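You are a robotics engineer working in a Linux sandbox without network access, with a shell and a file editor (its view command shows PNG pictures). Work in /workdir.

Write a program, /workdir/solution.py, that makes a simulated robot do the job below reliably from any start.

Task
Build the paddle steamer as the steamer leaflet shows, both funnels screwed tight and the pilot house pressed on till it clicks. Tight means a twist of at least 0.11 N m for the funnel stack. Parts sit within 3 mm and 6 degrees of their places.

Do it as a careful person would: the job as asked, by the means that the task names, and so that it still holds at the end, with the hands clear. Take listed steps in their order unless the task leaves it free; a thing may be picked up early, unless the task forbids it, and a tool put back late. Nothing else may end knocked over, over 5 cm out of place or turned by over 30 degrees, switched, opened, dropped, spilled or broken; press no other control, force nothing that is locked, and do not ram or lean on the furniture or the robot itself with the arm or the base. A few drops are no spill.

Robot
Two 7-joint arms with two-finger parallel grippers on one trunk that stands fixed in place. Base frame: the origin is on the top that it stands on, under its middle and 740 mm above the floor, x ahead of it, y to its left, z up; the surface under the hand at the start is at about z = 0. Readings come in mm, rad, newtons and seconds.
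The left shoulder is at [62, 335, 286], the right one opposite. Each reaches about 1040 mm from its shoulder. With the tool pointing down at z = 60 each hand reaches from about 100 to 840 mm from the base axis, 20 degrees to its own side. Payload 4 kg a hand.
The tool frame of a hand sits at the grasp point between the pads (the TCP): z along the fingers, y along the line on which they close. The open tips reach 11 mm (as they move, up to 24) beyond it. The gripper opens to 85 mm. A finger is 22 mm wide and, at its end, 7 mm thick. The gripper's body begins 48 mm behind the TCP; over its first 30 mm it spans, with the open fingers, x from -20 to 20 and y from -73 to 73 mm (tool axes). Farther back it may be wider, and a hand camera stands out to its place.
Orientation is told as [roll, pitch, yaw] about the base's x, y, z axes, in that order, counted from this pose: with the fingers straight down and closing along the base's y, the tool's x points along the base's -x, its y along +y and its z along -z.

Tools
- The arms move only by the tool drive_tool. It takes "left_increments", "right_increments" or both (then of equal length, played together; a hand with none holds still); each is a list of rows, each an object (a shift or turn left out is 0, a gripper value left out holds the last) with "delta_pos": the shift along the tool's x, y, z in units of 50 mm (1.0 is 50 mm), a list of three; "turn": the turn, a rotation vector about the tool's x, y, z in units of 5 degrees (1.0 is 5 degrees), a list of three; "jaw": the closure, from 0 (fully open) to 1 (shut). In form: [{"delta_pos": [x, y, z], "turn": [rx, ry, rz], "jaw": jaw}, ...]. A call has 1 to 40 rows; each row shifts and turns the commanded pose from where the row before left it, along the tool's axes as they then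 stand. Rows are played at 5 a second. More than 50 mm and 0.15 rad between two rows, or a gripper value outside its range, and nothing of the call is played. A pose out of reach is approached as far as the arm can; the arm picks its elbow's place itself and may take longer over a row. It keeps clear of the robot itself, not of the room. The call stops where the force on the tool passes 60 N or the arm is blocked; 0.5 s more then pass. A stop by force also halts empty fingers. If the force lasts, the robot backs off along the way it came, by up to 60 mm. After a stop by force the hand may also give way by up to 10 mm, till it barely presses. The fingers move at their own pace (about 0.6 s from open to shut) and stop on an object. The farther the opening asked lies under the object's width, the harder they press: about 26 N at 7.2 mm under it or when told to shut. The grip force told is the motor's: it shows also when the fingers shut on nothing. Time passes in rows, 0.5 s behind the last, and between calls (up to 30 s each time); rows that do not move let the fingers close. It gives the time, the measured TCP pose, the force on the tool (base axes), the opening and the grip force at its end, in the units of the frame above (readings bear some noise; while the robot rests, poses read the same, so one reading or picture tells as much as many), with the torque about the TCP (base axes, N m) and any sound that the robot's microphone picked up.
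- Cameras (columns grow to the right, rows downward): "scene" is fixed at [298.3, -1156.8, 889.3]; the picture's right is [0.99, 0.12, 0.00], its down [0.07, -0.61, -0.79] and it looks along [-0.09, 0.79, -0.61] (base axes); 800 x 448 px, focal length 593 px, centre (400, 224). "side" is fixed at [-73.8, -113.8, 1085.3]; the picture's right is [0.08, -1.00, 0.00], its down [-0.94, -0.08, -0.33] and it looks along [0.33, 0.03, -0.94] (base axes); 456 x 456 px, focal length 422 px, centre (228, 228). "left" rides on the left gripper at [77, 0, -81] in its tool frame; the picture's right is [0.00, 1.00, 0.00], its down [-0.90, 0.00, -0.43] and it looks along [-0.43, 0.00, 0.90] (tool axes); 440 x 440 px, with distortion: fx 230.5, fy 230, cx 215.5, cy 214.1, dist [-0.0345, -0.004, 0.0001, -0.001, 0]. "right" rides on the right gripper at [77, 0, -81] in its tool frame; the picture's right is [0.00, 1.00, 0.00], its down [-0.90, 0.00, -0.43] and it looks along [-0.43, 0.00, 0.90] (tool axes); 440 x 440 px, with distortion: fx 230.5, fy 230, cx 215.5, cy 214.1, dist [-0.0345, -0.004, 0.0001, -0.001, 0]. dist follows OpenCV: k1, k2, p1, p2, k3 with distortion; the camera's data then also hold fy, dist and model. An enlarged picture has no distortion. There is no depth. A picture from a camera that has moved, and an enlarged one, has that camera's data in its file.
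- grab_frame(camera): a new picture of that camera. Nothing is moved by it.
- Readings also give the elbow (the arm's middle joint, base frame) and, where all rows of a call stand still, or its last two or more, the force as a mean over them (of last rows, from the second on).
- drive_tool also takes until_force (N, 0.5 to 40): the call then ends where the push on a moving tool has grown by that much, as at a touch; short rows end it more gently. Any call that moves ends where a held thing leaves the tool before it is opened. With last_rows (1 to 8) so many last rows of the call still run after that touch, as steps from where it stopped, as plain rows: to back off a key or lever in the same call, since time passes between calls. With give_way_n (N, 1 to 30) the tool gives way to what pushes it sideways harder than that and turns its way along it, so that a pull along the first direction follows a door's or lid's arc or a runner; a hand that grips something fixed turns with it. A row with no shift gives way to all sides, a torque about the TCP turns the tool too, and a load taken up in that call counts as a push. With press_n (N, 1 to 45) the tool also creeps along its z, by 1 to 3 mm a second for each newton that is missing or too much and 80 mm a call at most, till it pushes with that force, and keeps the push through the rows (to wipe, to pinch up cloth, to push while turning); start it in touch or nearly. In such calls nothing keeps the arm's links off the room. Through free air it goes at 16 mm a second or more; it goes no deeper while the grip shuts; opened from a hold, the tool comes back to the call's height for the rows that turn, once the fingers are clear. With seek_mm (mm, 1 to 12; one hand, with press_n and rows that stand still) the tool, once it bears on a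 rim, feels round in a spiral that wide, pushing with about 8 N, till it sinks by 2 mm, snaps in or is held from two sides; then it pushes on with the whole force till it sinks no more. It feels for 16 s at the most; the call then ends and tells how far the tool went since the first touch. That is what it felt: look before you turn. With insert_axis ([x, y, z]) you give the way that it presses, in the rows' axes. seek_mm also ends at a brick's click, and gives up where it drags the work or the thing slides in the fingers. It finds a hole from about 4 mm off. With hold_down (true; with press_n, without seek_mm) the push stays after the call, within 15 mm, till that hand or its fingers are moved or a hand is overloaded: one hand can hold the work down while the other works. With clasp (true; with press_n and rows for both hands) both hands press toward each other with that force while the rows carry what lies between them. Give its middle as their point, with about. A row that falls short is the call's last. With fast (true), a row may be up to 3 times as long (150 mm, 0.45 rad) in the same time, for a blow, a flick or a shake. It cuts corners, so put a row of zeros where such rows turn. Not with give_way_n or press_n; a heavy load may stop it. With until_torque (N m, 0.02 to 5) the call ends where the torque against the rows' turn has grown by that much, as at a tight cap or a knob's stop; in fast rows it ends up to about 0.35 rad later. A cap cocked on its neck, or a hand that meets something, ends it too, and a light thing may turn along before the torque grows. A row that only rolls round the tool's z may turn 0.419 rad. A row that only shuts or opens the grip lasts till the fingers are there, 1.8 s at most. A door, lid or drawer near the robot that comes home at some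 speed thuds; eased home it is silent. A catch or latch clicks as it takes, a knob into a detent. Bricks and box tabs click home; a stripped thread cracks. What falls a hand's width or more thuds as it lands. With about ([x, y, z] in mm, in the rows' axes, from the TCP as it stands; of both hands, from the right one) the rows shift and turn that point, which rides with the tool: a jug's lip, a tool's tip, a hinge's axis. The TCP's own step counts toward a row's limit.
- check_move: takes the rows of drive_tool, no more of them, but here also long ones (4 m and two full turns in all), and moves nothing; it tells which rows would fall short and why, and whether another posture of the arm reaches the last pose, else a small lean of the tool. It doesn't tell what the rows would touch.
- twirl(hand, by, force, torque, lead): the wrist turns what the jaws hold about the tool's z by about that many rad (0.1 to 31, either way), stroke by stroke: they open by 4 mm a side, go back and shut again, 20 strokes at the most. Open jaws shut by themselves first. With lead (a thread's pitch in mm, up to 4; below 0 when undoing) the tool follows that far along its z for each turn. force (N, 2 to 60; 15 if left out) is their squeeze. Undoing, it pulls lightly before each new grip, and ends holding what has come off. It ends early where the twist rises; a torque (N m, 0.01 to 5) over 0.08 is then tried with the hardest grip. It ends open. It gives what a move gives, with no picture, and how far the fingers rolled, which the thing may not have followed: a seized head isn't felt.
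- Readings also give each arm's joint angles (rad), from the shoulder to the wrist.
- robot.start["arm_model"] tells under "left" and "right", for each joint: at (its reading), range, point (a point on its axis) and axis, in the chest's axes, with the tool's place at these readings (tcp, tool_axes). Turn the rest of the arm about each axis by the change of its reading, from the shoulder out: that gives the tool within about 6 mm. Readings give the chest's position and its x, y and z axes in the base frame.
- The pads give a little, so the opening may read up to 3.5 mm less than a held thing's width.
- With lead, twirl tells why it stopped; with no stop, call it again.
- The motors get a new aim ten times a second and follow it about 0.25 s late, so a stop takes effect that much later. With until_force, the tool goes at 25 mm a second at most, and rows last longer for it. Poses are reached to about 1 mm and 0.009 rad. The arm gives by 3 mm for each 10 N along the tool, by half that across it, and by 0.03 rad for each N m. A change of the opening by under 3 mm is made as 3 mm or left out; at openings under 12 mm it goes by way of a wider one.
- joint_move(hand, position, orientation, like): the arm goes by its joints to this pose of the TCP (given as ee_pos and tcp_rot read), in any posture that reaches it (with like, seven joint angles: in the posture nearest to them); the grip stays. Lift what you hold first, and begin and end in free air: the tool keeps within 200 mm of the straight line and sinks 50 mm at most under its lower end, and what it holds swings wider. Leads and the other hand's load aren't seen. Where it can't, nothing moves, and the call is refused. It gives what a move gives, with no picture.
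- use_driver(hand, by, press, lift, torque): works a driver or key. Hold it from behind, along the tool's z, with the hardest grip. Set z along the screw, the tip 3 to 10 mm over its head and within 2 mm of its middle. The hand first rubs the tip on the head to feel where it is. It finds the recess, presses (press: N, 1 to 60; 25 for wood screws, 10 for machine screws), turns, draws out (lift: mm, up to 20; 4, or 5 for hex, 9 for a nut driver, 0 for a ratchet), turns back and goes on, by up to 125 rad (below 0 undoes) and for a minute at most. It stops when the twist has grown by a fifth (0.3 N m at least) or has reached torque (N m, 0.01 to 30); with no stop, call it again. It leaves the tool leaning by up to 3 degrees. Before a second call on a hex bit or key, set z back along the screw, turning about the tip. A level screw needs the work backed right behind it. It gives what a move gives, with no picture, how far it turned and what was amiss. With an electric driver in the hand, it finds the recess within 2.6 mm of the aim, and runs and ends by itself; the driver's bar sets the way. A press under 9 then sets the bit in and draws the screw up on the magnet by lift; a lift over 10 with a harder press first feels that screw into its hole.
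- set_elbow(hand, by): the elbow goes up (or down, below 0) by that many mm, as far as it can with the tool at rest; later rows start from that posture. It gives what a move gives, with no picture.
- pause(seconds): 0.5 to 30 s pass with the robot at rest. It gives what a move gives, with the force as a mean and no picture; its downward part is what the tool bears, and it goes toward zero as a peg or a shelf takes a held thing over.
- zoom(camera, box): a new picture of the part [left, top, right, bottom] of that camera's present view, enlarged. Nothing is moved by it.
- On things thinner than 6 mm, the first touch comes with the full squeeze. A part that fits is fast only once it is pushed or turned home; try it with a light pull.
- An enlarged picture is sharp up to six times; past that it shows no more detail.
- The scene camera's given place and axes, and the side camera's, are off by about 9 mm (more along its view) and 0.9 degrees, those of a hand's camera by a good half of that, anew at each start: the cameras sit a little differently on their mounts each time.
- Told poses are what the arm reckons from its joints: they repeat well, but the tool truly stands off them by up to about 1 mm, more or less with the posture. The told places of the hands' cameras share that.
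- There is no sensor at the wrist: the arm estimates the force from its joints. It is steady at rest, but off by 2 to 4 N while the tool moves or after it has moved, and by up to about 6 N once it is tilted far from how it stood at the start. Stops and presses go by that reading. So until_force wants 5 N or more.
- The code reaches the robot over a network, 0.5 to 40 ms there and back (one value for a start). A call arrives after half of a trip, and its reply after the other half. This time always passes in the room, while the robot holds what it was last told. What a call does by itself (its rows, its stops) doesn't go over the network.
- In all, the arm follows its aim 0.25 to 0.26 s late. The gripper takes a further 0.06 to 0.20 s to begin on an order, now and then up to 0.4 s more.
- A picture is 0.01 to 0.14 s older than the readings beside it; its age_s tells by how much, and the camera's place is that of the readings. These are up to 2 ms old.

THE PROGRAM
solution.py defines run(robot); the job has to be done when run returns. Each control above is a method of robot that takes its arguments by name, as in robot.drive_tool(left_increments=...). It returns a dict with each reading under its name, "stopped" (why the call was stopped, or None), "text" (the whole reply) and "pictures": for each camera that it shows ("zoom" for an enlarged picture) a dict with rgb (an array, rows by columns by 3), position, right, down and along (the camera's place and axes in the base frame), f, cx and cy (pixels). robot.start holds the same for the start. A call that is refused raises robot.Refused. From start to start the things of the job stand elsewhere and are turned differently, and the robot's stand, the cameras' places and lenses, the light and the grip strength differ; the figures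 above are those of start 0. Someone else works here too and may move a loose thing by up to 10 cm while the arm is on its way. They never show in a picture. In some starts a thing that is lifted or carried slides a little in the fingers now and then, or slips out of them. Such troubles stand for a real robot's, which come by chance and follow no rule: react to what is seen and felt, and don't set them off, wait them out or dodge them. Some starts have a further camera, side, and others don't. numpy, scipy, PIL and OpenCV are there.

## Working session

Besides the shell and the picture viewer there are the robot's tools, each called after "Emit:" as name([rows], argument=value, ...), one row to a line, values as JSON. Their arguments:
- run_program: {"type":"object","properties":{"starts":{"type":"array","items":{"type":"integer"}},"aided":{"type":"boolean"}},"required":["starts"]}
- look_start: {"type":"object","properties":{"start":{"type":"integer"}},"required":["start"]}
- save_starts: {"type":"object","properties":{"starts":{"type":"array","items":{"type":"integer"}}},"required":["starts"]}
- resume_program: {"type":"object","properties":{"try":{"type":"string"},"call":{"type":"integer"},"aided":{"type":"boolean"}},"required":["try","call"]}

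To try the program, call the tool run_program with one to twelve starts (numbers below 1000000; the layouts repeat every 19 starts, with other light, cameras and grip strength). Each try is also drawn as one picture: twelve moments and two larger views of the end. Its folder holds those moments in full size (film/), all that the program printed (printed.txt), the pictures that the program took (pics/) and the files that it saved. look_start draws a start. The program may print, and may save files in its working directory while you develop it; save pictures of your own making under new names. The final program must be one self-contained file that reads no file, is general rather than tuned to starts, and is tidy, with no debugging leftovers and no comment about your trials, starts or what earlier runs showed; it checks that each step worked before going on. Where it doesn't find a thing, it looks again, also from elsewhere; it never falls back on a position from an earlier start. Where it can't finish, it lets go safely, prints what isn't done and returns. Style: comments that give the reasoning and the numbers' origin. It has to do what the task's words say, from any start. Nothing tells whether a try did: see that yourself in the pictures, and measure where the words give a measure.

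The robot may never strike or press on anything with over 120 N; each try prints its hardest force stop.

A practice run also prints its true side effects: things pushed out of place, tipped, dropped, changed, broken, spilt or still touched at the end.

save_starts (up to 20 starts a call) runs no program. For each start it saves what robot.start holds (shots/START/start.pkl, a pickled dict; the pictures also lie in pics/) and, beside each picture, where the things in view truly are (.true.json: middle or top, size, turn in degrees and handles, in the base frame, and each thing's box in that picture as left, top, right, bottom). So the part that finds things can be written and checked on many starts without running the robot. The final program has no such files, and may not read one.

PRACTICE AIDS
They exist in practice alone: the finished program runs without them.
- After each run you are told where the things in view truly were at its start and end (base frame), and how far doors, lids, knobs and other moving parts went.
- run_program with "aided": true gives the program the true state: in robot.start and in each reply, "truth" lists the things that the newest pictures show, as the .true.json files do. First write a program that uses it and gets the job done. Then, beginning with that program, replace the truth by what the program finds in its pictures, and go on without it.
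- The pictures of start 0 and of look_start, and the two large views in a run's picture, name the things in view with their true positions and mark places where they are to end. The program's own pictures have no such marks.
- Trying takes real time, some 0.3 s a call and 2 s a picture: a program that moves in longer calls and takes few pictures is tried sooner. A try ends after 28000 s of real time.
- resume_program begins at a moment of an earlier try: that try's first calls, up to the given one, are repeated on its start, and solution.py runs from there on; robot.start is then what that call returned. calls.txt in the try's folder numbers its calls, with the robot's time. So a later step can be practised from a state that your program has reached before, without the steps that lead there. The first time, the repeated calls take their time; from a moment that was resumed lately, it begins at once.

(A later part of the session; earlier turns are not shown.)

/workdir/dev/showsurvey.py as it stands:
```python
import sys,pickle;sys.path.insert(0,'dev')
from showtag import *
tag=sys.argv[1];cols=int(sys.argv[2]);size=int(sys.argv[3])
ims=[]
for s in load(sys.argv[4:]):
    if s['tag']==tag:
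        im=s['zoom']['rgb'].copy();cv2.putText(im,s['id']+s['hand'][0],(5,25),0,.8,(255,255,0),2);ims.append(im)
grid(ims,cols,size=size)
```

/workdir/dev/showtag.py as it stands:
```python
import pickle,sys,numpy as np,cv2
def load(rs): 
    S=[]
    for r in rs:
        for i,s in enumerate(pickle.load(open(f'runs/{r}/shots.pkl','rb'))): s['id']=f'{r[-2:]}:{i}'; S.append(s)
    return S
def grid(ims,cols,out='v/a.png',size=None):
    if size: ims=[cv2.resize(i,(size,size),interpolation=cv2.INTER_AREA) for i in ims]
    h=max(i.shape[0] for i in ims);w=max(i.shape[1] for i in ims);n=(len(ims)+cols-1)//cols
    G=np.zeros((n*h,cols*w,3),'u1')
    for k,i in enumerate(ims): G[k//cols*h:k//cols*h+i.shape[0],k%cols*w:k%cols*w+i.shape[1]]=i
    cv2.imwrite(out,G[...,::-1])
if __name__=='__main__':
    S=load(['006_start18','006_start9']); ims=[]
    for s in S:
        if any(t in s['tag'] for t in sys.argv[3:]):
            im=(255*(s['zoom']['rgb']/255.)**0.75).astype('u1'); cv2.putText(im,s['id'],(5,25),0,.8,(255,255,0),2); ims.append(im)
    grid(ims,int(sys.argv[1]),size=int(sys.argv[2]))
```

Emit:
run_program(starts=[38,39,40,41,42,43,44,45,46,47,48,49], aided=true)

```text
start 38: the program ran to its end; ended at 75 s after 52 calls; force stops 0; side effects: none; picture: runs/008_start38/film.png
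truly, at the start (base frame, mm): steamer hull middle [313.0, -46.0, 54.0], turned -171.0 degrees; saloon block middle [179.0, 346.0, 24.0], turned -79.0 degrees; promenade deck middle [300.0, 271.0, 21.0], turned -93.0 degrees; berth block middle [211.0, -451.0, 22.0], turned -110.0 degrees; steamer roof middle [313.0, -361.0, 26.0], turned -95.0 degrees; paddle wheel middle [419.0, 279.0, 33.0], turned 34.0 degrees; toy barrel middle [330.0, 400.0, 24.0], turned -171.0 degrees; toy barrel middle [201.0, 228.0, 24.0], turned -26.0 degrees; toy flagstaff middle [328.0, -252.0, 44.0], turned -172.0 degrees; funnel stack middle [274.0, -229.0, 20.0], turned 165.0 degrees; funnel stack middle [436.0, -267.0, 21.0], turned 160.0 degrees; pilot house middle [346.0, -515.0, 14.0], turned -161.0 degrees; tower leaflet middle [604.0, -275.0, 133.0], turned -90.0 degrees; steamer leaflet middle [604.0, 185.0, 133.0], turned -90.0 degrees; fittings board middle [319.0, -357.0, 9.0], turned -95.0 degrees; deck board middle [305.0, 274.0, 9.0], turned -93.0 degrees
truly, at the end (base frame, mm): steamer hull middle [313.0, -46.0, 54.0], turned -171.0 degrees; saloon block middle [179.0, 346.0, 24.0], turned -79.0 degrees; promenade deck middle [300.0, 271.0, 21.0], turned -93.0 degrees; berth block middle [211.0, -451.0, 22.0], turned -110.0 degrees; steamer roof middle [313.0, -361.0, 26.0], turned -95.0 degrees; paddle wheel middle [419.0, 279.0, 33.0], turned 34.0 degrees; toy barrel middle [330.0, 400.0, 24.0], turned -171.0 degrees; toy barrel middle [201.0, 228.0, 24.0], turned -26.0 degrees; toy flagstaff middle [328.0, -252.0, 44.0], turned -172.0 degrees; funnel stack middle [274.0, -229.0, 20.0], turned 165.0 degrees; funnel stack middle [436.0, -267.0, 21.0], turned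 160.0 degrees; pilot house middle [346.0, -515.0, 14.0], turned -161.0 degrees

start 39: the program ran to its end; ended at 73 s after 52 calls; force stops 0; side effects: none; picture: runs/008_start39/film.png
truly, at the start (base frame, mm): steamer hull middle [267.0, 79.0, 54.0], turned -157.0 degrees; saloon block middle [211.0, 309.0, 24.0], turned -164.0 degrees; promenade deck middle [336.0, 375.0, 21.0], turned -89.0 degrees; berth block middle [175.0, -340.0, 20.0], turned -98.0 degrees; steamer roof middle [324.0, -290.0, 26.0], turned -94.0 degrees; paddle wheel middle [384.0, 605.0, 24.0], turned -106.0 degrees; toy barrel middle [416.0, 403.0, 24.0], turned 167.0 degrees; toy barrel middle [436.0, 354.0, 24.0], turned 99.0 degrees; toy flagstaff middle [374.0, -163.0, 44.0], turned -7.0 degrees; funnel stack middle [246.0, -399.0, 20.0], turned 154.0 degrees; funnel stack middle [250.0, -187.0, 21.0], turned -158.0 degrees; pilot house middle [369.0, -404.0, 24.0], turned 13.0 degrees; tower leaflet middle [604.0, -175.0, 133.0], turned -90.0 degrees; steamer leaflet middle [600.0, 309.0, 133.0], turned -91.0 degrees; fittings board middle [329.0, -286.0, 9.0], turned -94.0 degrees; deck board middle [341.0, 378.0, 9.0], turned -89.0 degrees
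truly, at the end (base frame, mm): steamer hull middle [267.0, 79.0, 54.0], turned -157.0 degrees; saloon block middle [211.0, 309.0, 24.0], turned -164.0 degrees; promenade deck middle [336.0, 375.0, 21.0], turned -89.0 degrees; berth block middle [175.0, -340.0, 20.0], turned -98.0 degrees; steamer roof middle [324.0, -290.0, 26.0], turned -94.0 degrees; paddle wheel middle [384.0, 605.0, 24.0], turned -106.0 degrees; toy barrel middle [416.0, 403.0, 24.0], turned 167.0 degrees; toy barrel middle [436.0, 354.0, 24.0], turned 99.0 degrees; toy flagstaff middle [374.0, -163.0, 44.0], turned -7.0 degrees; funnel stack middle [246.0, -399.0, 20.0], turned 154.0 degrees; funnel stack middle [250.0, -187.0, 21.0], turned -158.0 degrees; pilot house middle [369.0, -404.0, 24.0], turned 13.0 degrees

start 40: the program ran to its end; ended at 74 s after 53 calls; force stops 0; side effects: none; picture: runs/008_start40/film.png
truly, at the start (base frame, mm): steamer hull middle [266.0, 126.0, 54.0], turned 30.0 degrees; saloon block middle [180.0, 443.0, 24.0], turned -36.0 degrees; promenade deck middle [315.0, 426.0, 21.0], turned -90.0 degrees; berth block middle [191.0, -100.0, 22.0], turned 131.0 degrees; steamer roof middle [223.0, -223.0, 23.0], turned -5.0 degrees; paddle wheel middle [424.0, 550.0, 33.0], turned 46.0 degrees; toy barrel middle [385.0, 437.0, 24.0], turned -95.0 degrees; toy barrel middle [294.0, 541.0, 24.0], turned 129.0 degrees; toy flagstaff middle [279.0, -67.0, 44.0], turned 41.0 degrees; funnel stack middle [422.0, -151.0, 21.0], turned 161.0 degrees; funnel stack middle [330.0, -305.0, 21.0], turned 134.0 degrees; pilot house middle [362.0, -189.0, 24.0], turned -71.0 degrees; steamer leaflet middle [584.0, 386.0, 133.0], turned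 -90.0 degrees; tower leaflet middle [604.0, -75.0, 133.0], turned -90.0 degrees; fittings board middle [299.0, -184.0, 9.0], turned -90.0 degrees; deck board middle [320.0, 429.0, 9.0], turned -90.0 degrees
truly, at the end (base frame, mm): steamer hull middle [266.0, 126.0, 54.0], turned 30.0 degrees; saloon block middle [180.0, 443.0, 24.0], turned -36.0 degrees; promenade deck middle [315.0, 426.0, 21.0], turned -90.0 degrees; berth block middle [191.0, -100.0, 22.0], turned 131.0 degrees; steamer roof middle [223.0, -223.0, 23.0], turned -5.0 degrees; paddle wheel middle [424.0, 550.0, 33.0], turned 46.0 degrees; toy barrel middle [385.0, 437.0, 24.0], turned -95.0 degrees; toy barrel middle [294.0, 541.0, 24.0], turned 129.0 degrees; toy flagstaff middle [279.0, -67.0, 44.0], turned 41.0 degrees; funnel stack middle [422.0, -151.0, 21.0], turned 161.0 degrees; funnel stack middle [330.0, -305.0, 21.0], turned 134.0 degrees; pilot house middle [362.0, -189.0, 24.0], turned -71.0 degrees

start 41: the program ran to its end; ended at 75 s after 52 calls; force stops 0; side effects: none; picture: runs/008_start41/film.png
truly, at the start (base frame, mm): steamer hull middle [265.0, -18.0, 54.0], turned -121.0 degrees; saloon block middle [195.0, 363.0, 24.0], turned 60.0 degrees; promenade deck middle [309.0, 300.0, 21.0], turned -85.0 degrees; berth block middle [180.0, -443.0, 22.0], turned -149.0 degrees; steamer roof middle [380.0, -333.0, 18.0], turned -94.0 degrees; paddle wheel middle [427.0, 344.0, 33.0], turned 40.0 degrees; toy barrel middle [409.0, 232.0, 24.0], turned 147.0 degrees; toy barrel middle [361.0, 338.0, 24.0], turned -174.0 degrees; toy flagstaff middle [229.0, -357.0, 44.0], turned 26.0 degrees; funnel stack middle [202.0, -262.0, 20.0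], turned 162.0 degrees; funnel stack middle [459.0, -431.0, 19.0], turned -42.0 degrees; pilot house middle [276.0, -264.0, 24.0], turned -56.0 degrees; tower leaflet middle [604.0, -275.0, 133.0], turned -90.0 degrees; fittings board middle [312.0, -373.0, 9.0], turned -89.0 degrees; steamer leaflet middle [595.0, 199.0, 133.0], turned -92.0 degrees; long notched log middle [407.0, -750.0, 145.0], turned -91.0 degrees
truly, at the end (base frame, mm): steamer hull middle [265.0, -18.0, 54.0], turned -121.0 degrees; saloon block middle [195.0, 363.0, 24.0], turned 60.0 degrees; promenade deck middle [309.0, 300.0, 21.0], turned -85.0 degrees; berth block middle [180.0, -443.0, 22.0], turned -149.0 degrees; steamer roof middle [380.0, -333.0, 18.0], turned -94.0 degrees; paddle wheel middle [427.0, 344.0, 33.0], turned 40.0 degrees; toy barrel middle [409.0, 232.0, 24.0], turned 147.0 degrees; toy barrel middle [361.0, 338.0, 24.0], turned -174.0 degrees; toy flagstaff middle [229.0, -357.0, 44.0], turned 26.0 degrees; funnel stack middle [202.0, -262.0, 20.0], turned 162.0 degrees; funnel stack middle [459.0, -431.0, 19.0], turned -42.0 degrees; pilot house middle [276.0, -264.0, 24.0], turned -56.0 degrees

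start 42: the program ran to its end; ended at 73 s after 54 calls; force stops 0; side effects: none; picture: runs/008_start42/film.png
truly, at the start (base frame, mm): steamer hull middle [308.0, 94.0, 54.0], turned 29.0 degrees; saloon block middle [178.0, 441.0, 24.0], turned 6.0 degrees; promenade deck middle [296.0, 468.0, 21.0], turned -86.0 degrees; berth block middle [265.0, -173.0, 22.0], turned 93.0 degrees; steamer roof middle [450.0, -273.0, 22.0], turned 98.0 degrees; paddle wheel middle [390.0, 556.0, 33.0], turned -86.0 degrees; toy barrel middle [269.0, 350.0, 24.0], turned -5.0 degrees; toy barrel middle [177.0, 354.0, 24.0], turned -72.0 degrees; toy flagstaff middle [332.0, -353.0, 35.0], turned -5.0 degrees; funnel stack middle [105.0, -91.0, 12.0], turned -174.0 degrees; funnel stack middle [253.0, -299.0, 21.0], turned 165.0 degrees; pilot house middle [415.0, -87.0, 24.0], turned -37.0 degrees; steamer leaflet middle [596.0, 329.0, 133.0], turned -91.0 degrees; tower leaflet middle [604.0, -125.0, 133.0], turned -90.0 degrees; fittings board middle [336.0, -194.0, 9.0], turned -92.0 degrees; deck board middle [301.0, 470.0, 9.0], turned -86.0 degrees
truly, at the end (base frame, mm): steamer hull middle [308.0, 94.0, 54.0], turned 29.0 degrees; saloon block middle [178.0, 441.0, 24.0], turned 6.0 degrees; promenade deck middle [296.0, 468.0, 21.0], turned -86.0 degrees; berth block middle [265.0, -173.0, 22.0], turned 93.0 degrees; steamer roof middle [450.0, -273.0, 22.0], turned 98.0 degrees; paddle wheel middle [390.0, 556.0, 33.0], turned -86.0 degrees; toy barrel middle [269.0, 350.0, 24.0], turned -5.0 degrees; toy barrel middle [177.0, 354.0, 24.0], turned -72.0 degrees; toy flagstaff middle [332.0, -353.0, 35.0], turned -5.0 degrees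; funnel stack middle [105.0, -91.0, 12.0], turned -174.0 degrees; funnel stack middle [253.0, -299.0, 21.0], turned 165.0 degrees; pilot house middle [415.0, -87.0, 24.0], turned -37.0 degrees

start 43: the program ran to its end; ended at 75 s after 52 calls; force stops 0; side effects: none; picture: runs/008_start43/film.png
truly, at the start (base frame, mm): steamer hull middle [274.0, 35.0, 54.0], turned -158.0 degrees; saloon block middle [183.0, 325.0, 24.0], turned 72.0 degrees; promenade deck middle [316.0, 372.0, 21.0], turned -94.0 degrees; berth block middle [205.0, -252.0, 22.0], turned 150.0 degrees; steamer roof middle [312.0, -259.0, 26.0], turned -92.0 degrees; paddle wheel middle [422.0, 478.0, 33.0], turned -136.0 degrees; toy barrel middle [331.0, 247.0, 24.0], turned -85.0 degrees; toy barrel middle [491.0, 192.0, 11.0], turned -88.0 degrees; toy flagstaff middle [187.0, -158.0, 44.0], turned -139.0 degrees; funnel stack middle [458.0, -155.0, 20.0], turned 98.0 degrees; funnel stack middle [216.0, -350.0, 21.0], turned 119.0 degrees; pilot house middle [331.0, -95.0, 14.0], turned -171.0 degrees; tower leaflet middle [604.0, -175.0, 133.0], turned -90.0 degrees; steamer leaflet middle [604.0, 285.0, 133.0], turned -90.0 degrees; fittings board middle [317.0, -255.0, 9.0], turned -92.0 degrees; long notched log middle [477.0, -651.0, 145.0], turned -90.0 degrees
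truly, at the end (base frame, mm): steamer hull middle [274.0, 35.0, 54.0], turned -158.0 degrees; saloon block middle [183.0, 325.0, 24.0], turned 72.0 degrees; promenade deck middle [316.0, 372.0, 21.0], turned -94.0 degrees; berth block middle [205.0, -252.0, 22.0], turned 150.0 degrees; steamer roof middle [312.0, -259.0, 26.0], turned -92.0 degrees; paddle wheel middle [422.0, 478.0, 33.0], turned -136.0 degrees; toy barrel middle [331.0, 247.0, 24.0], turned -85.0 degrees; toy barrel middle [491.0, 192.0, 11.0], turned -88.0 degrees; toy flagstaff middle [187.0, -158.0, 44.0], turned -139.0 degrees; funnel stack middle [458.0, -155.0, 20.0], turned 98.0 degrees; funnel stack middle [216.0, -350.0, 21.0], turned 119.0 degrees; pilot house middle [331.0, -95.0, 14.0], turned -171.0 degrees

start 44: the program ran to its end; ended at 82 s after 57 calls; force stops 0; side effects: none; picture: runs/008_start44/film.png
truly, at the start (base frame, mm): steamer hull middle [267.0, 60.0, 54.0], turned 159.0 degrees; saloon block middle [188.0, 388.0, 24.0], turned -60.0 degrees; promenade deck middle [324.0, 363.0, 21.0], turned -96.0 degrees; berth block middle [179.0, -196.0, 22.0], turned -142.0 degrees; steamer roof middle [411.0, -390.0, 18.0], turned -179.0 degrees; paddle wheel middle [448.0, 479.0, 33.0], turned -75.0 degrees; toy barrel middle [320.0, 490.0, 24.0], turned 140.0 degrees; toy barrel middle [435.0, 238.0, 24.0], turned 138.0 degrees; toy flagstaff middle [241.0, -406.0, 44.0], turned 56.0 degrees; funnel stack middle [304.0, -397.0, 20.0], turned 33.0 degrees; funnel stack middle [485.0, -130.0, 12.0], turned 39.0 degrees; pilot house middle [378.0, -257.0, 24.0], turned -36.0 degrees; steamer leaflet middle [604.0, 285.0, 133.0], turned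 -90.0 degrees; tower leaflet middle [604.0, -175.0, 133.0], turned -90.0 degrees; deck board middle [330.0, 365.0, 9.0], turned -96.0 degrees; fittings board middle [330.0, -281.0, 9.0], turned -85.0 degrees
truly, at the end (base frame, mm): steamer hull middle [267.0, 60.0, 54.0], turned 159.0 degrees; saloon block middle [188.0, 388.0, 24.0], turned -60.0 degrees; promenade deck middle [324.0, 363.0, 21.0], turned -96.0 degrees; berth block middle [179.0, -196.0, 22.0], turned -142.0 degrees; steamer roof middle [411.0, -390.0, 18.0], turned -179.0 degrees; paddle wheel middle [448.0, 479.0, 33.0], turned -75.0 degrees; toy barrel middle [320.0, 490.0, 24.0], turned 140.0 degrees; toy barrel middle [435.0, 238.0, 24.0], turned 138.0 degrees; toy flagstaff middle [241.0, -406.0, 44.0], turned 56.0 degrees; funnel stack middle [304.0, -397.0, 20.0], turned 33.0 degrees; funnel stack middle [485.0, -130.0, 12.0], turned 39.0 degrees; pilot house middle [378.0, -257.0, 24.0], turned -36.0 degrees

start 45: the program ran to its end; ended at 76 s after 57 calls; force stops 0; side effects: none; picture: runs/008_start45/film.png
truly, at the start (base frame, mm): steamer hull middle [224.0, 124.0, 54.0], turned 153.0 degrees; saloon block middle [153.0, 481.0, 24.0], turned -132.0 degrees; promenade deck middle [263.0, 408.0, 21.0], turned -92.0 degrees; berth block middle [125.0, -103.0, 22.0], turned -138.0 degrees; steamer roof middle [373.0, -82.0, 18.0], turned -113.0 degrees; paddle wheel middle [292.0, 645.0, 24.0], turned 78.0 degrees; toy barrel middle [171.0, 311.0, 24.0], turned -13.0 degrees; toy barrel middle [320.0, 413.0, 24.0], turned -18.0 degrees; toy flagstaff middle [258.0, -100.0, 44.0], turned -177.0 degrees; funnel stack middle [287.0, -332.0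, 19.0], turned -41.0 degrees; funnel stack middle [192.0, -297.0, 21.0], turned 135.0 degrees; pilot house middle [324.0, -204.0, 24.0], turned 63.0 degrees; tower leaflet middle [554.0, -125.0, 133.0], turned -90.0 degrees; steamer leaflet middle [545.0, 357.0, 133.0], turned -88.0 degrees; fittings board middle [275.0, -197.0, 9.0], turned -86.0 degrees; deck board middle [268.0, 410.0, 9.0], turned -92.0 degrees
truly, at the end (base frame, mm): steamer hull middle [224.0, 124.0, 54.0], turned 153.0 degrees; saloon block middle [153.0, 481.0, 24.0], turned -132.0 degrees; promenade deck middle [263.0, 408.0, 21.0], turned -92.0 degrees; berth block middle [125.0, -103.0, 22.0], turned -138.0 degrees; steamer roof middle [373.0, -82.0, 18.0], turned -113.0 degrees; paddle wheel middle [292.0, 645.0, 24.0], turned 78.0 degrees; toy barrel middle [171.0, 311.0, 24.0], turned -13.0 degrees; toy barrel middle [320.0, 413.0, 24.0], turned -18.0 degrees; toy flagstaff middle [258.0, -100.0, 44.0], turned -177.0 degrees; funnel stack middle [287.0, -332.0, 19.0], turned -41.0 degrees; funnel stack middle [192.0, -297.0, 21.0], turned 135.0 degrees; pilot house middle [324.0, -204.0, 24.0], turned 63.0 degrees

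start 46: the program ran to its end; ended at 76 s after 52 calls; force stops 0; side effects: none; picture: runs/008_start46/film.png
truly, at the start (base frame, mm): steamer hull middle [259.0, 11.0, 54.0], turned -156.0 degrees; saloon block middle [180.0, 266.0, 23.0], turned 106.0 degrees; promenade deck middle [324.0, 308.0, 21.0], turned -91.0 degrees; berth block middle [296.0, -390.0, 22.0], turned -2.0 degrees; steamer roof middle [349.0, -258.0, 24.0], turned -67.0 degrees; paddle wheel middle [443.0, 450.0, 30.0], turned -179.0 degrees; toy barrel middle [288.0, 437.0, 24.0], turned -29.0 degrees; toy barrel middle [425.0, 193.0, 24.0], turned -54.0 degrees; toy flagstaff middle [464.0, -305.0, 44.0], turned 157.0 degrees; funnel stack middle [311.0, -458.0, 16.0], turned 9.0 degrees; funnel stack middle [185.0, -125.0, 12.0], turned -89.0 degrees; pilot house middle [433.0, -373.0, 24.0], turned 13.0 degrees; steamer leaflet middle [590.0, 280.0, 133.0], turned -92.0 degrees; tower leaflet middle [604.0, -225.0, 133.0], turned -90.0 degrees; long notched log middle [442.0, -700.0, 145.0], turned -90.0 degrees; long notched log middle [477.0, -700.0, 145.0], turned -90.0 degrees
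truly, at the end (base frame, mm): steamer hull middle [259.0, 11.0, 54.0], turned -156.0 degrees; saloon block middle [180.0, 266.0, 23.0], turned 106.0 degrees; promenade deck middle [324.0, 308.0, 21.0], turned -91.0 degrees; berth block middle [296.0, -390.0, 22.0], turned -2.0 degrees; steamer roof middle [349.0, -258.0, 24.0], turned -67.0 degrees; paddle wheel middle [443.0, 450.0, 30.0], turned -179.0 degrees; toy barrel middle [288.0, 437.0, 24.0], turned -29.0 degrees; toy barrel middle [425.0, 193.0, 24.0], turned -54.0 degrees; toy flagstaff middle [464.0, -305.0, 44.0], turned 157.0 degrees; funnel stack middle [311.0, -458.0, 16.0], turned 9.0 degrees; funnel stack middle [185.0, -125.0, 12.0], turned -89.0 degrees; pilot house middle [433.0, -373.0, 24.0], turned 13.0 degrees

start 47: the program ran to its end; ended at 71 s after 52 calls; force stops 0; side effects: none; picture: runs/008_start47/film.png
truly, at the start (base frame, mm): steamer hull middle [324.0, 147.0, 54.0], turned -148.0 degrees; saloon block middle [177.0, 514.0, 24.0], turned 17.0 degrees; promenade deck middle [313.0, 466.0, 21.0], turned -82.0 degrees; berth block middle [186.0, -127.0, 22.0], turned 2.0 degrees; steamer roof middle [308.0, -125.0, 26.0], turned 104.0 degrees; paddle wheel middle [397.0, 540.0, 33.0], turned 143.0 degrees; toy barrel middle [200.0, 422.0, 24.0], turned -40.0 degrees; toy barrel middle [371.0, 357.0, 24.0], turned 48.0 degrees; toy flagstaff middle [254.0, 6.0, 5.0], turned 168.0 degrees; funnel stack middle [267.0, -352.0, 12.0], turned 49.0 degrees; funnel stack middle [385.0, -156.0, 21.0], turned 179.0 degrees; pilot house middle [410.0, -331.0, 14.0], turned -8.0 degrees; steamer leaflet middle [604.0, 385.0, 133.0], turned -90.0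 degrees; fittings board middle [325.0, -165.0, 9.0], turned -90.0 degrees; tower leaflet middle [604.0, -75.0, 133.0], turned -90.0 degrees; deck board middle [317.0, 469.0, 9.0], turned -82.0 degrees
truly, at the end (base frame, mm): steamer hull middle [324.0, 147.0, 54.0], turned -148.0 degrees; saloon block middle [177.0, 514.0, 24.0], turned 17.0 degrees; promenade deck middle [313.0, 466.0, 21.0], turned -82.0 degrees; berth block middle [186.0, -127.0, 22.0], turned 2.0 degrees; steamer roof middle [308.0, -125.0, 26.0], turned 104.0 degrees; paddle wheel middle [397.0, 540.0, 33.0], turned 143.0 degrees; toy barrel middle [200.0, 422.0, 24.0], turned -40.0 degrees; toy barrel middle [371.0, 357.0, 24.0], turned 48.0 degrees; toy flagstaff middle [254.0, 6.0, 5.0], turned 168.0 degrees; funnel stack middle [267.0, -352.0, 12.0], turned 49.0 degrees; funnel stack middle [385.0, -156.0, 21.0], turned 179.0 degrees; pilot house middle [410.0, -331.0, 14.0], turned -8.0 degrees

start 48: the program ran to its end; ended at 79 s after 55 calls; force stops 0; side effects: none; picture: runs/008_start48/film.png
truly, at the start (base frame, mm): steamer hull middle [255.0, 72.0, 54.0], turned 19.0 degrees; saloon block middle [214.0, 461.0, 24.0], turned -44.0 degrees; promenade deck middle [331.0, 374.0, 21.0], turned -94.0 degrees; berth block middle [216.0, -279.0, 22.0], turned -89.0 degrees; steamer roof middle [295.0, -398.0, 19.0], turned -97.0 degrees; paddle wheel middle [452.0, 461.0, 33.0], turned -170.0 degrees; toy barrel middle [248.0, 332.0, 24.0], turned 68.0 degrees; toy barrel middle [386.0, 249.0, 24.0], turned -23.0 degrees; toy flagstaff middle [491.0, -260.0, 17.0], turned 100.0 degrees; funnel stack middle [415.0, -41.0, 12.0], turned 79.0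 degrees; funnel stack middle [213.0, -172.0, 21.0], turned -11.0 degrees; pilot house middle [451.0, -208.0, 24.0], turned -29.0 degrees; steamer leaflet middle [604.0, 285.0, 133.0], turned -90.0 degrees; tower leaflet middle [604.0, -175.0, 133.0], turned -90.0 degrees; fittings board middle [316.0, -278.0, 9.0], turned -89.0 degrees; deck board middle [336.0, 376.0, 9.0], turned -94.0 degrees
truly, at the end (base frame, mm): steamer hull middle [255.0, 72.0, 54.0], turned 19.0 degrees; saloon block middle [214.0, 461.0, 24.0], turned -44.0 degrees; promenade deck middle [331.0, 374.0, 21.0], turned -94.0 degrees; berth block middle [216.0, -279.0, 22.0], turned -89.0 degrees; steamer roof middle [295.0, -398.0, 19.0], turned -97.0 degrees; paddle wheel middle [452.0, 461.0, 33.0], turned -170.0 degrees; toy barrel middle [248.0, 332.0, 24.0], turned 68.0 degrees; toy barrel middle [386.0, 249.0, 24.0], turned -23.0 degrees; toy flagstaff middle [491.0, -260.0, 17.0], turned 100.0 degrees; funnel stack middle [415.0, -41.0, 12.0], turned 79.0 degrees; funnel stack middle [213.0, -172.0, 21.0], turned -11.0 degrees; pilot house middle [451.0, -208.0, 24.0], turned -29.0 degrees

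start 49: the program ran to its end; ended at 74 s after 53 calls; force stops 0; side effects: none; picture: runs/008_start49/film.png
truly, at the start (base frame, mm): steamer hull middle [244.0, -80.0, 54.0], turned -23.0 degrees; saloon block middle [221.0, 138.0, 24.0], turned -68.0 degrees; promenade deck middle [328.0, 239.0, 21.0], turned -85.0 degrees; berth block middle [180.0, -355.0, 22.0], turned 78.0 degrees; steamer roof middle [295.0, -326.0, 26.0], turned 95.0 degrees; paddle wheel middle [293.0, 444.0, 24.0], turned -74.0 degrees; toy barrel middle [434.0, 215.0, 24.0], turned 88.0 degrees; toy barrel middle [455.0, 271.0, 24.0], turned -74.0 degrees; toy flagstaff middle [225.0, -243.0, 44.0], turned 59.0 degrees; funnel stack middle [421.0, -382.0, 18.0], turned -53.0 degrees; funnel stack middle [254.0, -452.0, 21.0], turned -155.0 degrees; pilot house middle [384.0, -477.0, 24.0], turned 18.0 degrees; steamer leaflet middle [604.0, 185.0, 133.0], turned -90.0 degrees; long notched log middle [442.0, -750.0, 145.0], turned -90.0 degrees; long notched log middle [407.0, -750.0, 145.0], turned -91.0 degrees; long notched log middle [477.0, -750.0, 145.0], turned -90.0 degrees
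truly, at the end (base frame, mm): steamer hull middle [244.0, -80.0, 54.0], turned -23.0 degrees; saloon block middle [221.0, 138.0, 24.0], turned -68.0 degrees; promenade deck middle [328.0, 239.0, 21.0], turned -85.0 degrees; berth block middle [180.0, -355.0, 22.0], turned 78.0 degrees; steamer roof middle [295.0, -326.0, 26.0], turned 95.0 degrees; paddle wheel middle [293.0, 444.0, 24.0], turned -74.0 degrees; toy barrel middle [434.0, 215.0, 24.0], turned 88.0 degrees; toy barrel middle [455.0, 271.0, 24.0], turned -74.0 degrees; toy flagstaff middle [225.0, -243.0, 44.0], turned 59.0 degrees; funnel stack middle [421.0, -382.0, 18.0], turned -53.0 degrees; funnel stack middle [254.0, -452.0, 21.0], turned -155.0 degrees; pilot house middle [384.0, -477.0, 24.0], turned 18.0 degrees
```

Emit:
run_program(starts=[50,51,52,53,54,55,56], aided=true)

```text
start 50: the program ran to its end; ended at 74 s after 52 calls; force stops 0; side effects: none; picture: runs/009_start50/film.png
truly, at the start (base frame, mm): steamer hull middle [300.0, -44.0, 54.0], turned -86.0 degrees; saloon block middle [187.0, 208.0, 24.0], turned 159.0 degrees; promenade deck middle [308.0, 276.0, 21.0], turned -92.0 degrees; berth block middle [220.0, -453.0, 22.0], turned 113.0 degrees; steamer roof middle [362.0, -344.0, 23.0], turned -3.0 degrees; paddle wheel middle [486.0, 263.0, 24.0], turned 0.0 degrees; toy barrel middle [332.0, 155.0, 24.0], turned 92.0 degrees; toy barrel middle [219.0, 292.0, 24.0], turned -93.0 degrees; toy flagstaff middle [183.0, -283.0, 44.0], turned -144.0 degrees; funnel stack middle [233.0, -259.0, 21.0], turned -68.0 degrees; funnel stack middle [318.0, -482.0, 21.0], turned 12.0 degrees; pilot house middle [378.0, -525.0, 14.0], turned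 125.0 degrees; steamer leaflet middle [604.0, 185.0, 133.0], turned -90.0 degrees; fittings board middle [309.0, -365.0, 9.0], turned -89.0 degrees; long notched log middle [407.0, -750.0, 145.0], turned -91.0 degrees; long notched log middle [442.0, -750.0, 145.0], turned -90.0 degrees
truly, at the end (base frame, mm): steamer hull middle [300.0, -44.0, 54.0], turned -86.0 degrees; saloon block middle [187.0, 208.0, 24.0], turned 159.0 degrees; promenade deck middle [308.0, 276.0, 21.0], turned -92.0 degrees; berth block middle [220.0, -453.0, 22.0], turned 113.0 degrees; steamer roof middle [362.0, -344.0, 23.0], turned -3.0 degrees; paddle wheel middle [486.0, 263.0, 24.0], turned 0.0 degrees; toy barrel middle [332.0, 155.0, 24.0], turned 92.0 degrees; toy barrel middle [219.0, 292.0, 24.0], turned -93.0 degrees; toy flagstaff middle [183.0, -283.0, 44.0], turned -144.0 degrees; funnel stack middle [233.0, -259.0, 21.0], turned -68.0 degrees; funnel stack middle [318.0, -482.0, 21.0], turned 12.0 degrees; pilot house middle [378.0, -525.0, 14.0], turned 125.0 degrees

start 51: the program ran to its end; ended at 75 s after 52 calls; force stops 0; side effects: none; picture: runs/009_start51/film.png
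truly, at the start (base frame, mm): steamer hull middle [314.0, 134.0, 54.0], turned -128.0 degrees; saloon block middle [180.0, 448.0, 24.0], turned 50.0 degrees; promenade deck middle [296.0, 450.0, 21.0], turned -79.0 degrees; berth block middle [184.0, -325.0, 22.0], turned 60.0 degrees; steamer roof middle [309.0, -235.0, 26.0], turned -80.0 degrees; paddle wheel middle [433.0, 362.0, 33.0], turned -39.0 degrees; toy barrel middle [197.0, 321.0, 24.0], turned -30.0 degrees; toy barrel middle [482.0, 483.0, 15.0], turned -93.0 degrees; toy flagstaff middle [386.0, -99.0, 44.0], turned -141.0 degrees; funnel stack middle [423.0, -145.0, 21.0], turned -81.0 degrees; funnel stack middle [488.0, -270.0, 12.0], turned -5.0 degrees; pilot house middle [375.0, -238.0, 24.0], turned -80.0 degrees; steamer leaflet middle [604.0, 335.0, 133.0], turned -90.0 degrees; tower leaflet middle [604.0, -125.0, 133.0], turned -90.0 degrees; fittings board middle [313.0, -230.0, 9.0], turned -80.0 degrees; deck board middle [300.0, 454.0, 9.0], turned -79.0 degrees
truly, at the end (base frame, mm): steamer hull middle [314.0, 134.0, 54.0], turned -128.0 degrees; saloon block middle [180.0, 448.0, 24.0], turned 50.0 degrees; promenade deck middle [296.0, 450.0, 21.0], turned -79.0 degrees; berth block middle [184.0, -325.0, 22.0], turned 60.0 degrees; steamer roof middle [309.0, -235.0, 26.0], turned -80.0 degrees; paddle wheel middle [433.0, 362.0, 33.0], turned -39.0 degrees; toy barrel middle [197.0, 321.0, 24.0], turned -30.0 degrees; toy barrel middle [482.0, 483.0, 15.0], turned -93.0 degrees; toy flagstaff middle [386.0, -99.0, 44.0], turned -141.0 degrees; funnel stack middle [423.0, -145.0, 21.0], turned -81.0 degrees; funnel stack middle [488.0, -270.0, 12.0], turned -5.0 degrees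; pilot house middle [375.0, -238.0, 24.0], turned -80.0 degrees

start 52: the program ran to its end; ended at 82 s after 58 calls; force stops 0; side effects: none; picture: runs/009_start52/film.png
truly, at the start (base frame, mm): steamer hull middle [295.0, -8.0, 54.0], turned 36.0 degrees; saloon block middle [180.0, 198.0, 23.0], turned 147.0 degrees; promenade deck middle [320.0, 287.0, 21.0], turned -89.0 degrees; berth block middle [178.0, -406.0, 21.0], turned -124.0 degrees; steamer roof middle [315.0, -426.0, 25.0], turned 81.0 degrees; paddle wheel middle [416.0, 289.0, 33.0], turned -104.0 degrees; toy barrel middle [252.0, 313.0, 24.0], turned 60.0 degrees; toy barrel middle [319.0, 129.0, 11.0], turned -180.0 degrees; toy flagstaff middle [335.0, -251.0, 44.0], turned -38.0 degrees; funnel stack middle [242.0, -244.0, 21.0], turned 50.0 degrees; funnel stack middle [405.0, -587.0, 12.0], turned -85.0 degrees; pilot house middle [452.0, -382.0, 24.0], turned -111.0 degrees; tower leaflet middle [604.0, -275.0, 133.0], turned -90.0 degrees; steamer leaflet middle [586.0, 168.0, 133.0], turned -89.0 degrees; fittings board middle [327.0, -366.0, 9.0], turned -87.0 degrees; long notched log middle [477.0, -751.0, 145.0], turned -90.0 degrees
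truly, at the end (base frame, mm): steamer hull middle [295.0, -8.0, 54.0], turned 36.0 degrees; saloon block middle [180.0, 198.0, 23.0], turned 147.0 degrees; promenade deck middle [320.0, 287.0, 21.0], turned -89.0 degrees; berth block middle [178.0, -406.0, 21.0], turned -124.0 degrees; steamer roof middle [315.0, -426.0, 25.0], turned 81.0 degrees; paddle wheel middle [416.0, 289.0, 33.0], turned -104.0 degrees; toy barrel middle [252.0, 313.0, 24.0], turned 60.0 degrees; toy barrel middle [319.0, 129.0, 11.0], turned -180.0 degrees; toy flagstaff middle [335.0, -251.0, 44.0], turned -38.0 degrees; funnel stack middle [242.0, -244.0, 21.0], turned 50.0 degrees; funnel stack middle [405.0, -587.0, 12.0], turned -85.0 degrees; pilot house middle [452.0, -382.0, 24.0], turned -111.0 degrees
joint_move was refused: it found no way there; nothing moved
joint_move was refused: it found no way there; nothing moved
joint_move was refused: it found no way there; nothing moved

start 53: the program ran to its end; ended at 75 s after 55 calls; force stops 0; side effects: none; picture: runs/009_start53/film.png
truly, at the start (base frame, mm): steamer hull middle [303.0, 165.0, 54.0], turned 32.0 degrees; saloon block middle [174.0, 492.0, 24.0], turned 145.0 degrees; promenade deck middle [310.0, 509.0, 21.0], turned -90.0 degrees; berth block middle [179.0, -188.0, 22.0], turned -70.0 degrees; steamer roof middle [331.0, -304.0, 20.0], turned -98.0 degrees; paddle wheel middle [411.0, 592.0, 33.0], turned -90.0 degrees; toy barrel middle [381.0, 467.0, 24.0], turned 101.0 degrees; toy barrel middle [390.0, 415.0, 24.0], turned -99.0 degrees; toy flagstaff middle [446.0, -196.0, 44.0], turned 31.0 degrees; funnel stack middle [277.0, -103.0, 21.0], turned -112.0 degrees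; funnel stack middle [474.0, -304.0, 17.0], turned -22.0 degrees; pilot house middle [254.0, -174.0, 24.0], turned -24.0 degrees; steamer leaflet middle [584.0, 455.0, 133.0], turned -92.0 degrees; tower leaflet middle [604.0, -75.0, 133.0], turned -90.0 degrees; fittings board middle [319.0, -203.0, 9.0], turned -91.0 degrees; deck board middle [315.0, 512.0, 9.0], turned -90.0 degrees
truly, at the end (base frame, mm): steamer hull middle [303.0, 165.0, 54.0], turned 32.0 degrees; saloon block middle [174.0, 492.0, 24.0], turned 145.0 degrees; promenade deck middle [310.0, 509.0, 21.0], turned -90.0 degrees; berth block middle [179.0, -188.0, 22.0], turned -70.0 degrees; steamer roof middle [331.0, -304.0, 20.0], turned -98.0 degrees; paddle wheel middle [411.0, 592.0, 33.0], turned -90.0 degrees; toy barrel middle [381.0, 467.0, 24.0], turned 101.0 degrees; toy barrel middle [390.0, 415.0, 24.0], turned -99.0 degrees; toy flagstaff middle [446.0, -196.0, 44.0], turned 31.0 degrees; funnel stack middle [277.0, -103.0, 21.0], turned -112.0 degrees; funnel stack middle [474.0, -304.0, 17.0], turned -22.0 degrees; pilot house middle [254.0, -174.0, 24.0], turned -24.0 degrees

start 54: the program ran to its end; ended at 74 s after 53 calls; force stops 0; side effects: none; picture: runs/009_start54/film.png
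truly, at the start (base frame, mm): steamer hull middle [288.0, 149.0, 54.0], turned 28.0 degrees; saloon block middle [181.0, 462.0, 24.0], turned 17.0 degrees; promenade deck middle [320.0, 458.0, 21.0], turned -90.0 degrees; berth block middle [179.0, -185.0, 22.0], turned -3.0 degrees; steamer roof middle [294.0, -26.0, 18.0], turned 18.0 degrees; paddle wheel middle [460.0, 550.0, 33.0], turned 167.0 degrees; toy barrel middle [452.0, 463.0, 24.0], turned -57.0 degrees; toy barrel middle [257.0, 372.0, 24.0], turned -42.0 degrees; toy flagstaff middle [356.0, -310.0, 35.0], turned 41.0 degrees; funnel stack middle [266.0, -158.0, 21.0], turned -98.0 degrees; funnel stack middle [371.0, -250.0, 21.0], turned -49.0 degrees; pilot house middle [452.0, -69.0, 24.0], turned -178.0 degrees; steamer leaflet middle [604.0, 385.0, 133.0], turned -90.0 degrees; deck board middle [325.0, 460.0, 9.0], turned -90.0 degrees; tower leaflet middle [604.0, -75.0, 133.0], turned -90.0 degrees; fittings board middle [317.0, -151.0, 9.0], turned -88.0 degrees
truly, at the end (base frame, mm): steamer hull middle [288.0, 149.0, 54.0], turned 28.0 degrees; saloon block middle [181.0, 462.0, 24.0], turned 17.0 degrees; promenade deck middle [320.0, 458.0, 21.0], turned -90.0 degrees; berth block middle [179.0, -185.0, 22.0], turned -3.0 degrees; steamer roof middle [294.0, -26.0, 18.0], turned 18.0 degrees; paddle wheel middle [460.0, 550.0, 33.0], turned 167.0 degrees; toy barrel middle [452.0, 463.0, 24.0], turned -57.0 degrees; toy barrel middle [257.0, 372.0, 24.0], turned -42.0 degrees; toy flagstaff middle [356.0, -310.0, 35.0], turned 41.0 degrees; funnel stack middle [266.0, -158.0, 21.0], turned -98.0 degrees; funnel stack middle [371.0, -250.0, 21.0], turned -49.0 degrees; pilot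 house middle [452.0, -69.0, 24.0], turned -178.0 degrees

start 55: the program ran to its end; ended at 81 s after 56 calls; force stops 0; side effects: none; picture: runs/009_start55/film.png
truly, at the start (base frame, mm): steamer hull middle [272.0, -48.0, 54.0], turned 119.0 degrees; saloon block middle [184.0, 199.0, 24.0], turned 27.0 degrees; promenade deck middle [308.0, 274.0, 21.0], turned -89.0 degrees; berth block middle [191.0, -377.0, 22.0], turned 147.0 degrees; steamer roof middle [400.0, -377.0, 18.0], turned 9.0 degrees; paddle wheel middle [377.0, 396.0, 33.0], turned 179.0 degrees; toy barrel middle [293.0, 444.0, 11.0], turned 178.0 degrees; toy barrel middle [442.0, 283.0, 24.0], turned -170.0 degrees; toy flagstaff middle [383.0, -258.0, 44.0], turned -96.0 degrees; funnel stack middle [449.0, -197.0, 12.0], turned -103.0 degrees; funnel stack middle [341.0, -259.0, 20.0], turned -156.0 degrees; pilot house middle [390.0, -454.0, 24.0], turned 7.0 degrees; steamer leaflet middle [592.0, 204.0, 133.0], turned -88.0 degrees; tower leaflet middle [604.0, -275.0, 133.0], turned -90.0 degrees; fittings board middle [319.0, -378.0, 9.0], turned -94.0 degrees; deck board middle [313.0, 277.0, 9.0], turned -89.0 degrees
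truly, at the end (base frame, mm): steamer hull middle [272.0, -48.0, 54.0], turned 119.0 degrees; saloon block middle [184.0, 199.0, 24.0], turned 27.0 degrees; promenade deck middle [308.0, 274.0, 21.0], turned -89.0 degrees; berth block middle [191.0, -377.0, 22.0], turned 147.0 degrees; steamer roof middle [400.0, -377.0, 18.0], turned 9.0 degrees; paddle wheel middle [377.0, 396.0, 33.0], turned 179.0 degrees; toy barrel middle [293.0, 444.0, 11.0], turned 178.0 degrees; toy barrel middle [442.0, 283.0, 24.0], turned -170.0 degrees; toy flagstaff middle [383.0, -258.0, 44.0], turned -96.0 degrees; funnel stack middle [449.0, -197.0, 12.0], turned -103.0 degrees; funnel stack middle [341.0, -259.0, 20.0], turned -156.0 degrees; pilot house middle [390.0, -454.0, 24.0], turned 7.0 degrees

start 56: the program ran to its end; ended at 77 s after 53 calls; force stops 0; side effects: none; picture: runs/009_start56/film.png
truly, at the start (base frame, mm): steamer hull middle [275.0, 140.0, 54.0], turned -29.0 degrees; saloon block middle [216.0, 595.0, 24.0], turned 157.0 degrees; promenade deck middle [326.0, 493.0, 21.0], turned -97.0 degrees; berth block middle [210.0, -285.0, 22.0], turned 64.0 degrees; steamer roof middle [323.0, -279.0, 23.0], turned -68.0 degrees; paddle wheel middle [439.0, 539.0, 33.0], turned -12.0 degrees; toy barrel middle [220.0, 361.0, 11.0], turned 173.0 degrees; toy barrel middle [491.0, 379.0, 11.0], turned -87.0 degrees; toy flagstaff middle [287.0, -97.0, 44.0], turned 23.0 degrees; funnel stack middle [266.0, -153.0, 21.0], turned -136.0 degrees; funnel stack middle [222.0, -92.0, 21.0], turned 34.0 degrees; pilot house middle [360.0, -90.0, 24.0], turned -26.0 degrees; tower leaflet middle [604.0, -75.0, 133.0], turned -90.0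 degrees; fittings board middle [327.0, -201.0, 9.0], turned -93.0 degrees; steamer leaflet middle [604.0, 385.0, 133.0], turned -90.0 degrees; deck board middle [331.0, 495.0, 9.0], turned -97.0 degrees
truly, at the end (base frame, mm): steamer hull middle [275.0, 140.0, 54.0], turned -29.0 degrees; saloon block middle [216.0, 595.0, 24.0], turned 157.0 degrees; promenade deck middle [326.0, 493.0, 21.0], turned -97.0 degrees; berth block middle [210.0, -285.0, 22.0], turned 64.0 degrees; steamer roof middle [323.0, -279.0, 23.0], turned -68.0 degrees; paddle wheel middle [439.0, 539.0, 33.0], turned -12.0 degrees; toy barrel middle [220.0, 361.0, 11.0], turned 173.0 degrees; toy barrel middle [491.0, 379.0, 11.0], turned -87.0 degrees; toy flagstaff middle [287.0, -97.0, 44.0], turned 23.0 degrees; funnel stack middle [266.0, -153.0, 21.0], turned -136.0 degrees; funnel stack middle [222.0, -92.0, 21.0], turned 34.0 degrees; pilot house middle [360.0, -90.0, 24.0], turned -26.0 degrees
```

```bash
cd /workdir
python dev/showsurvey.py tile 4 400 008_start43 008_start44; cp v/a.png v/b.png
```

```text
(no output)
```

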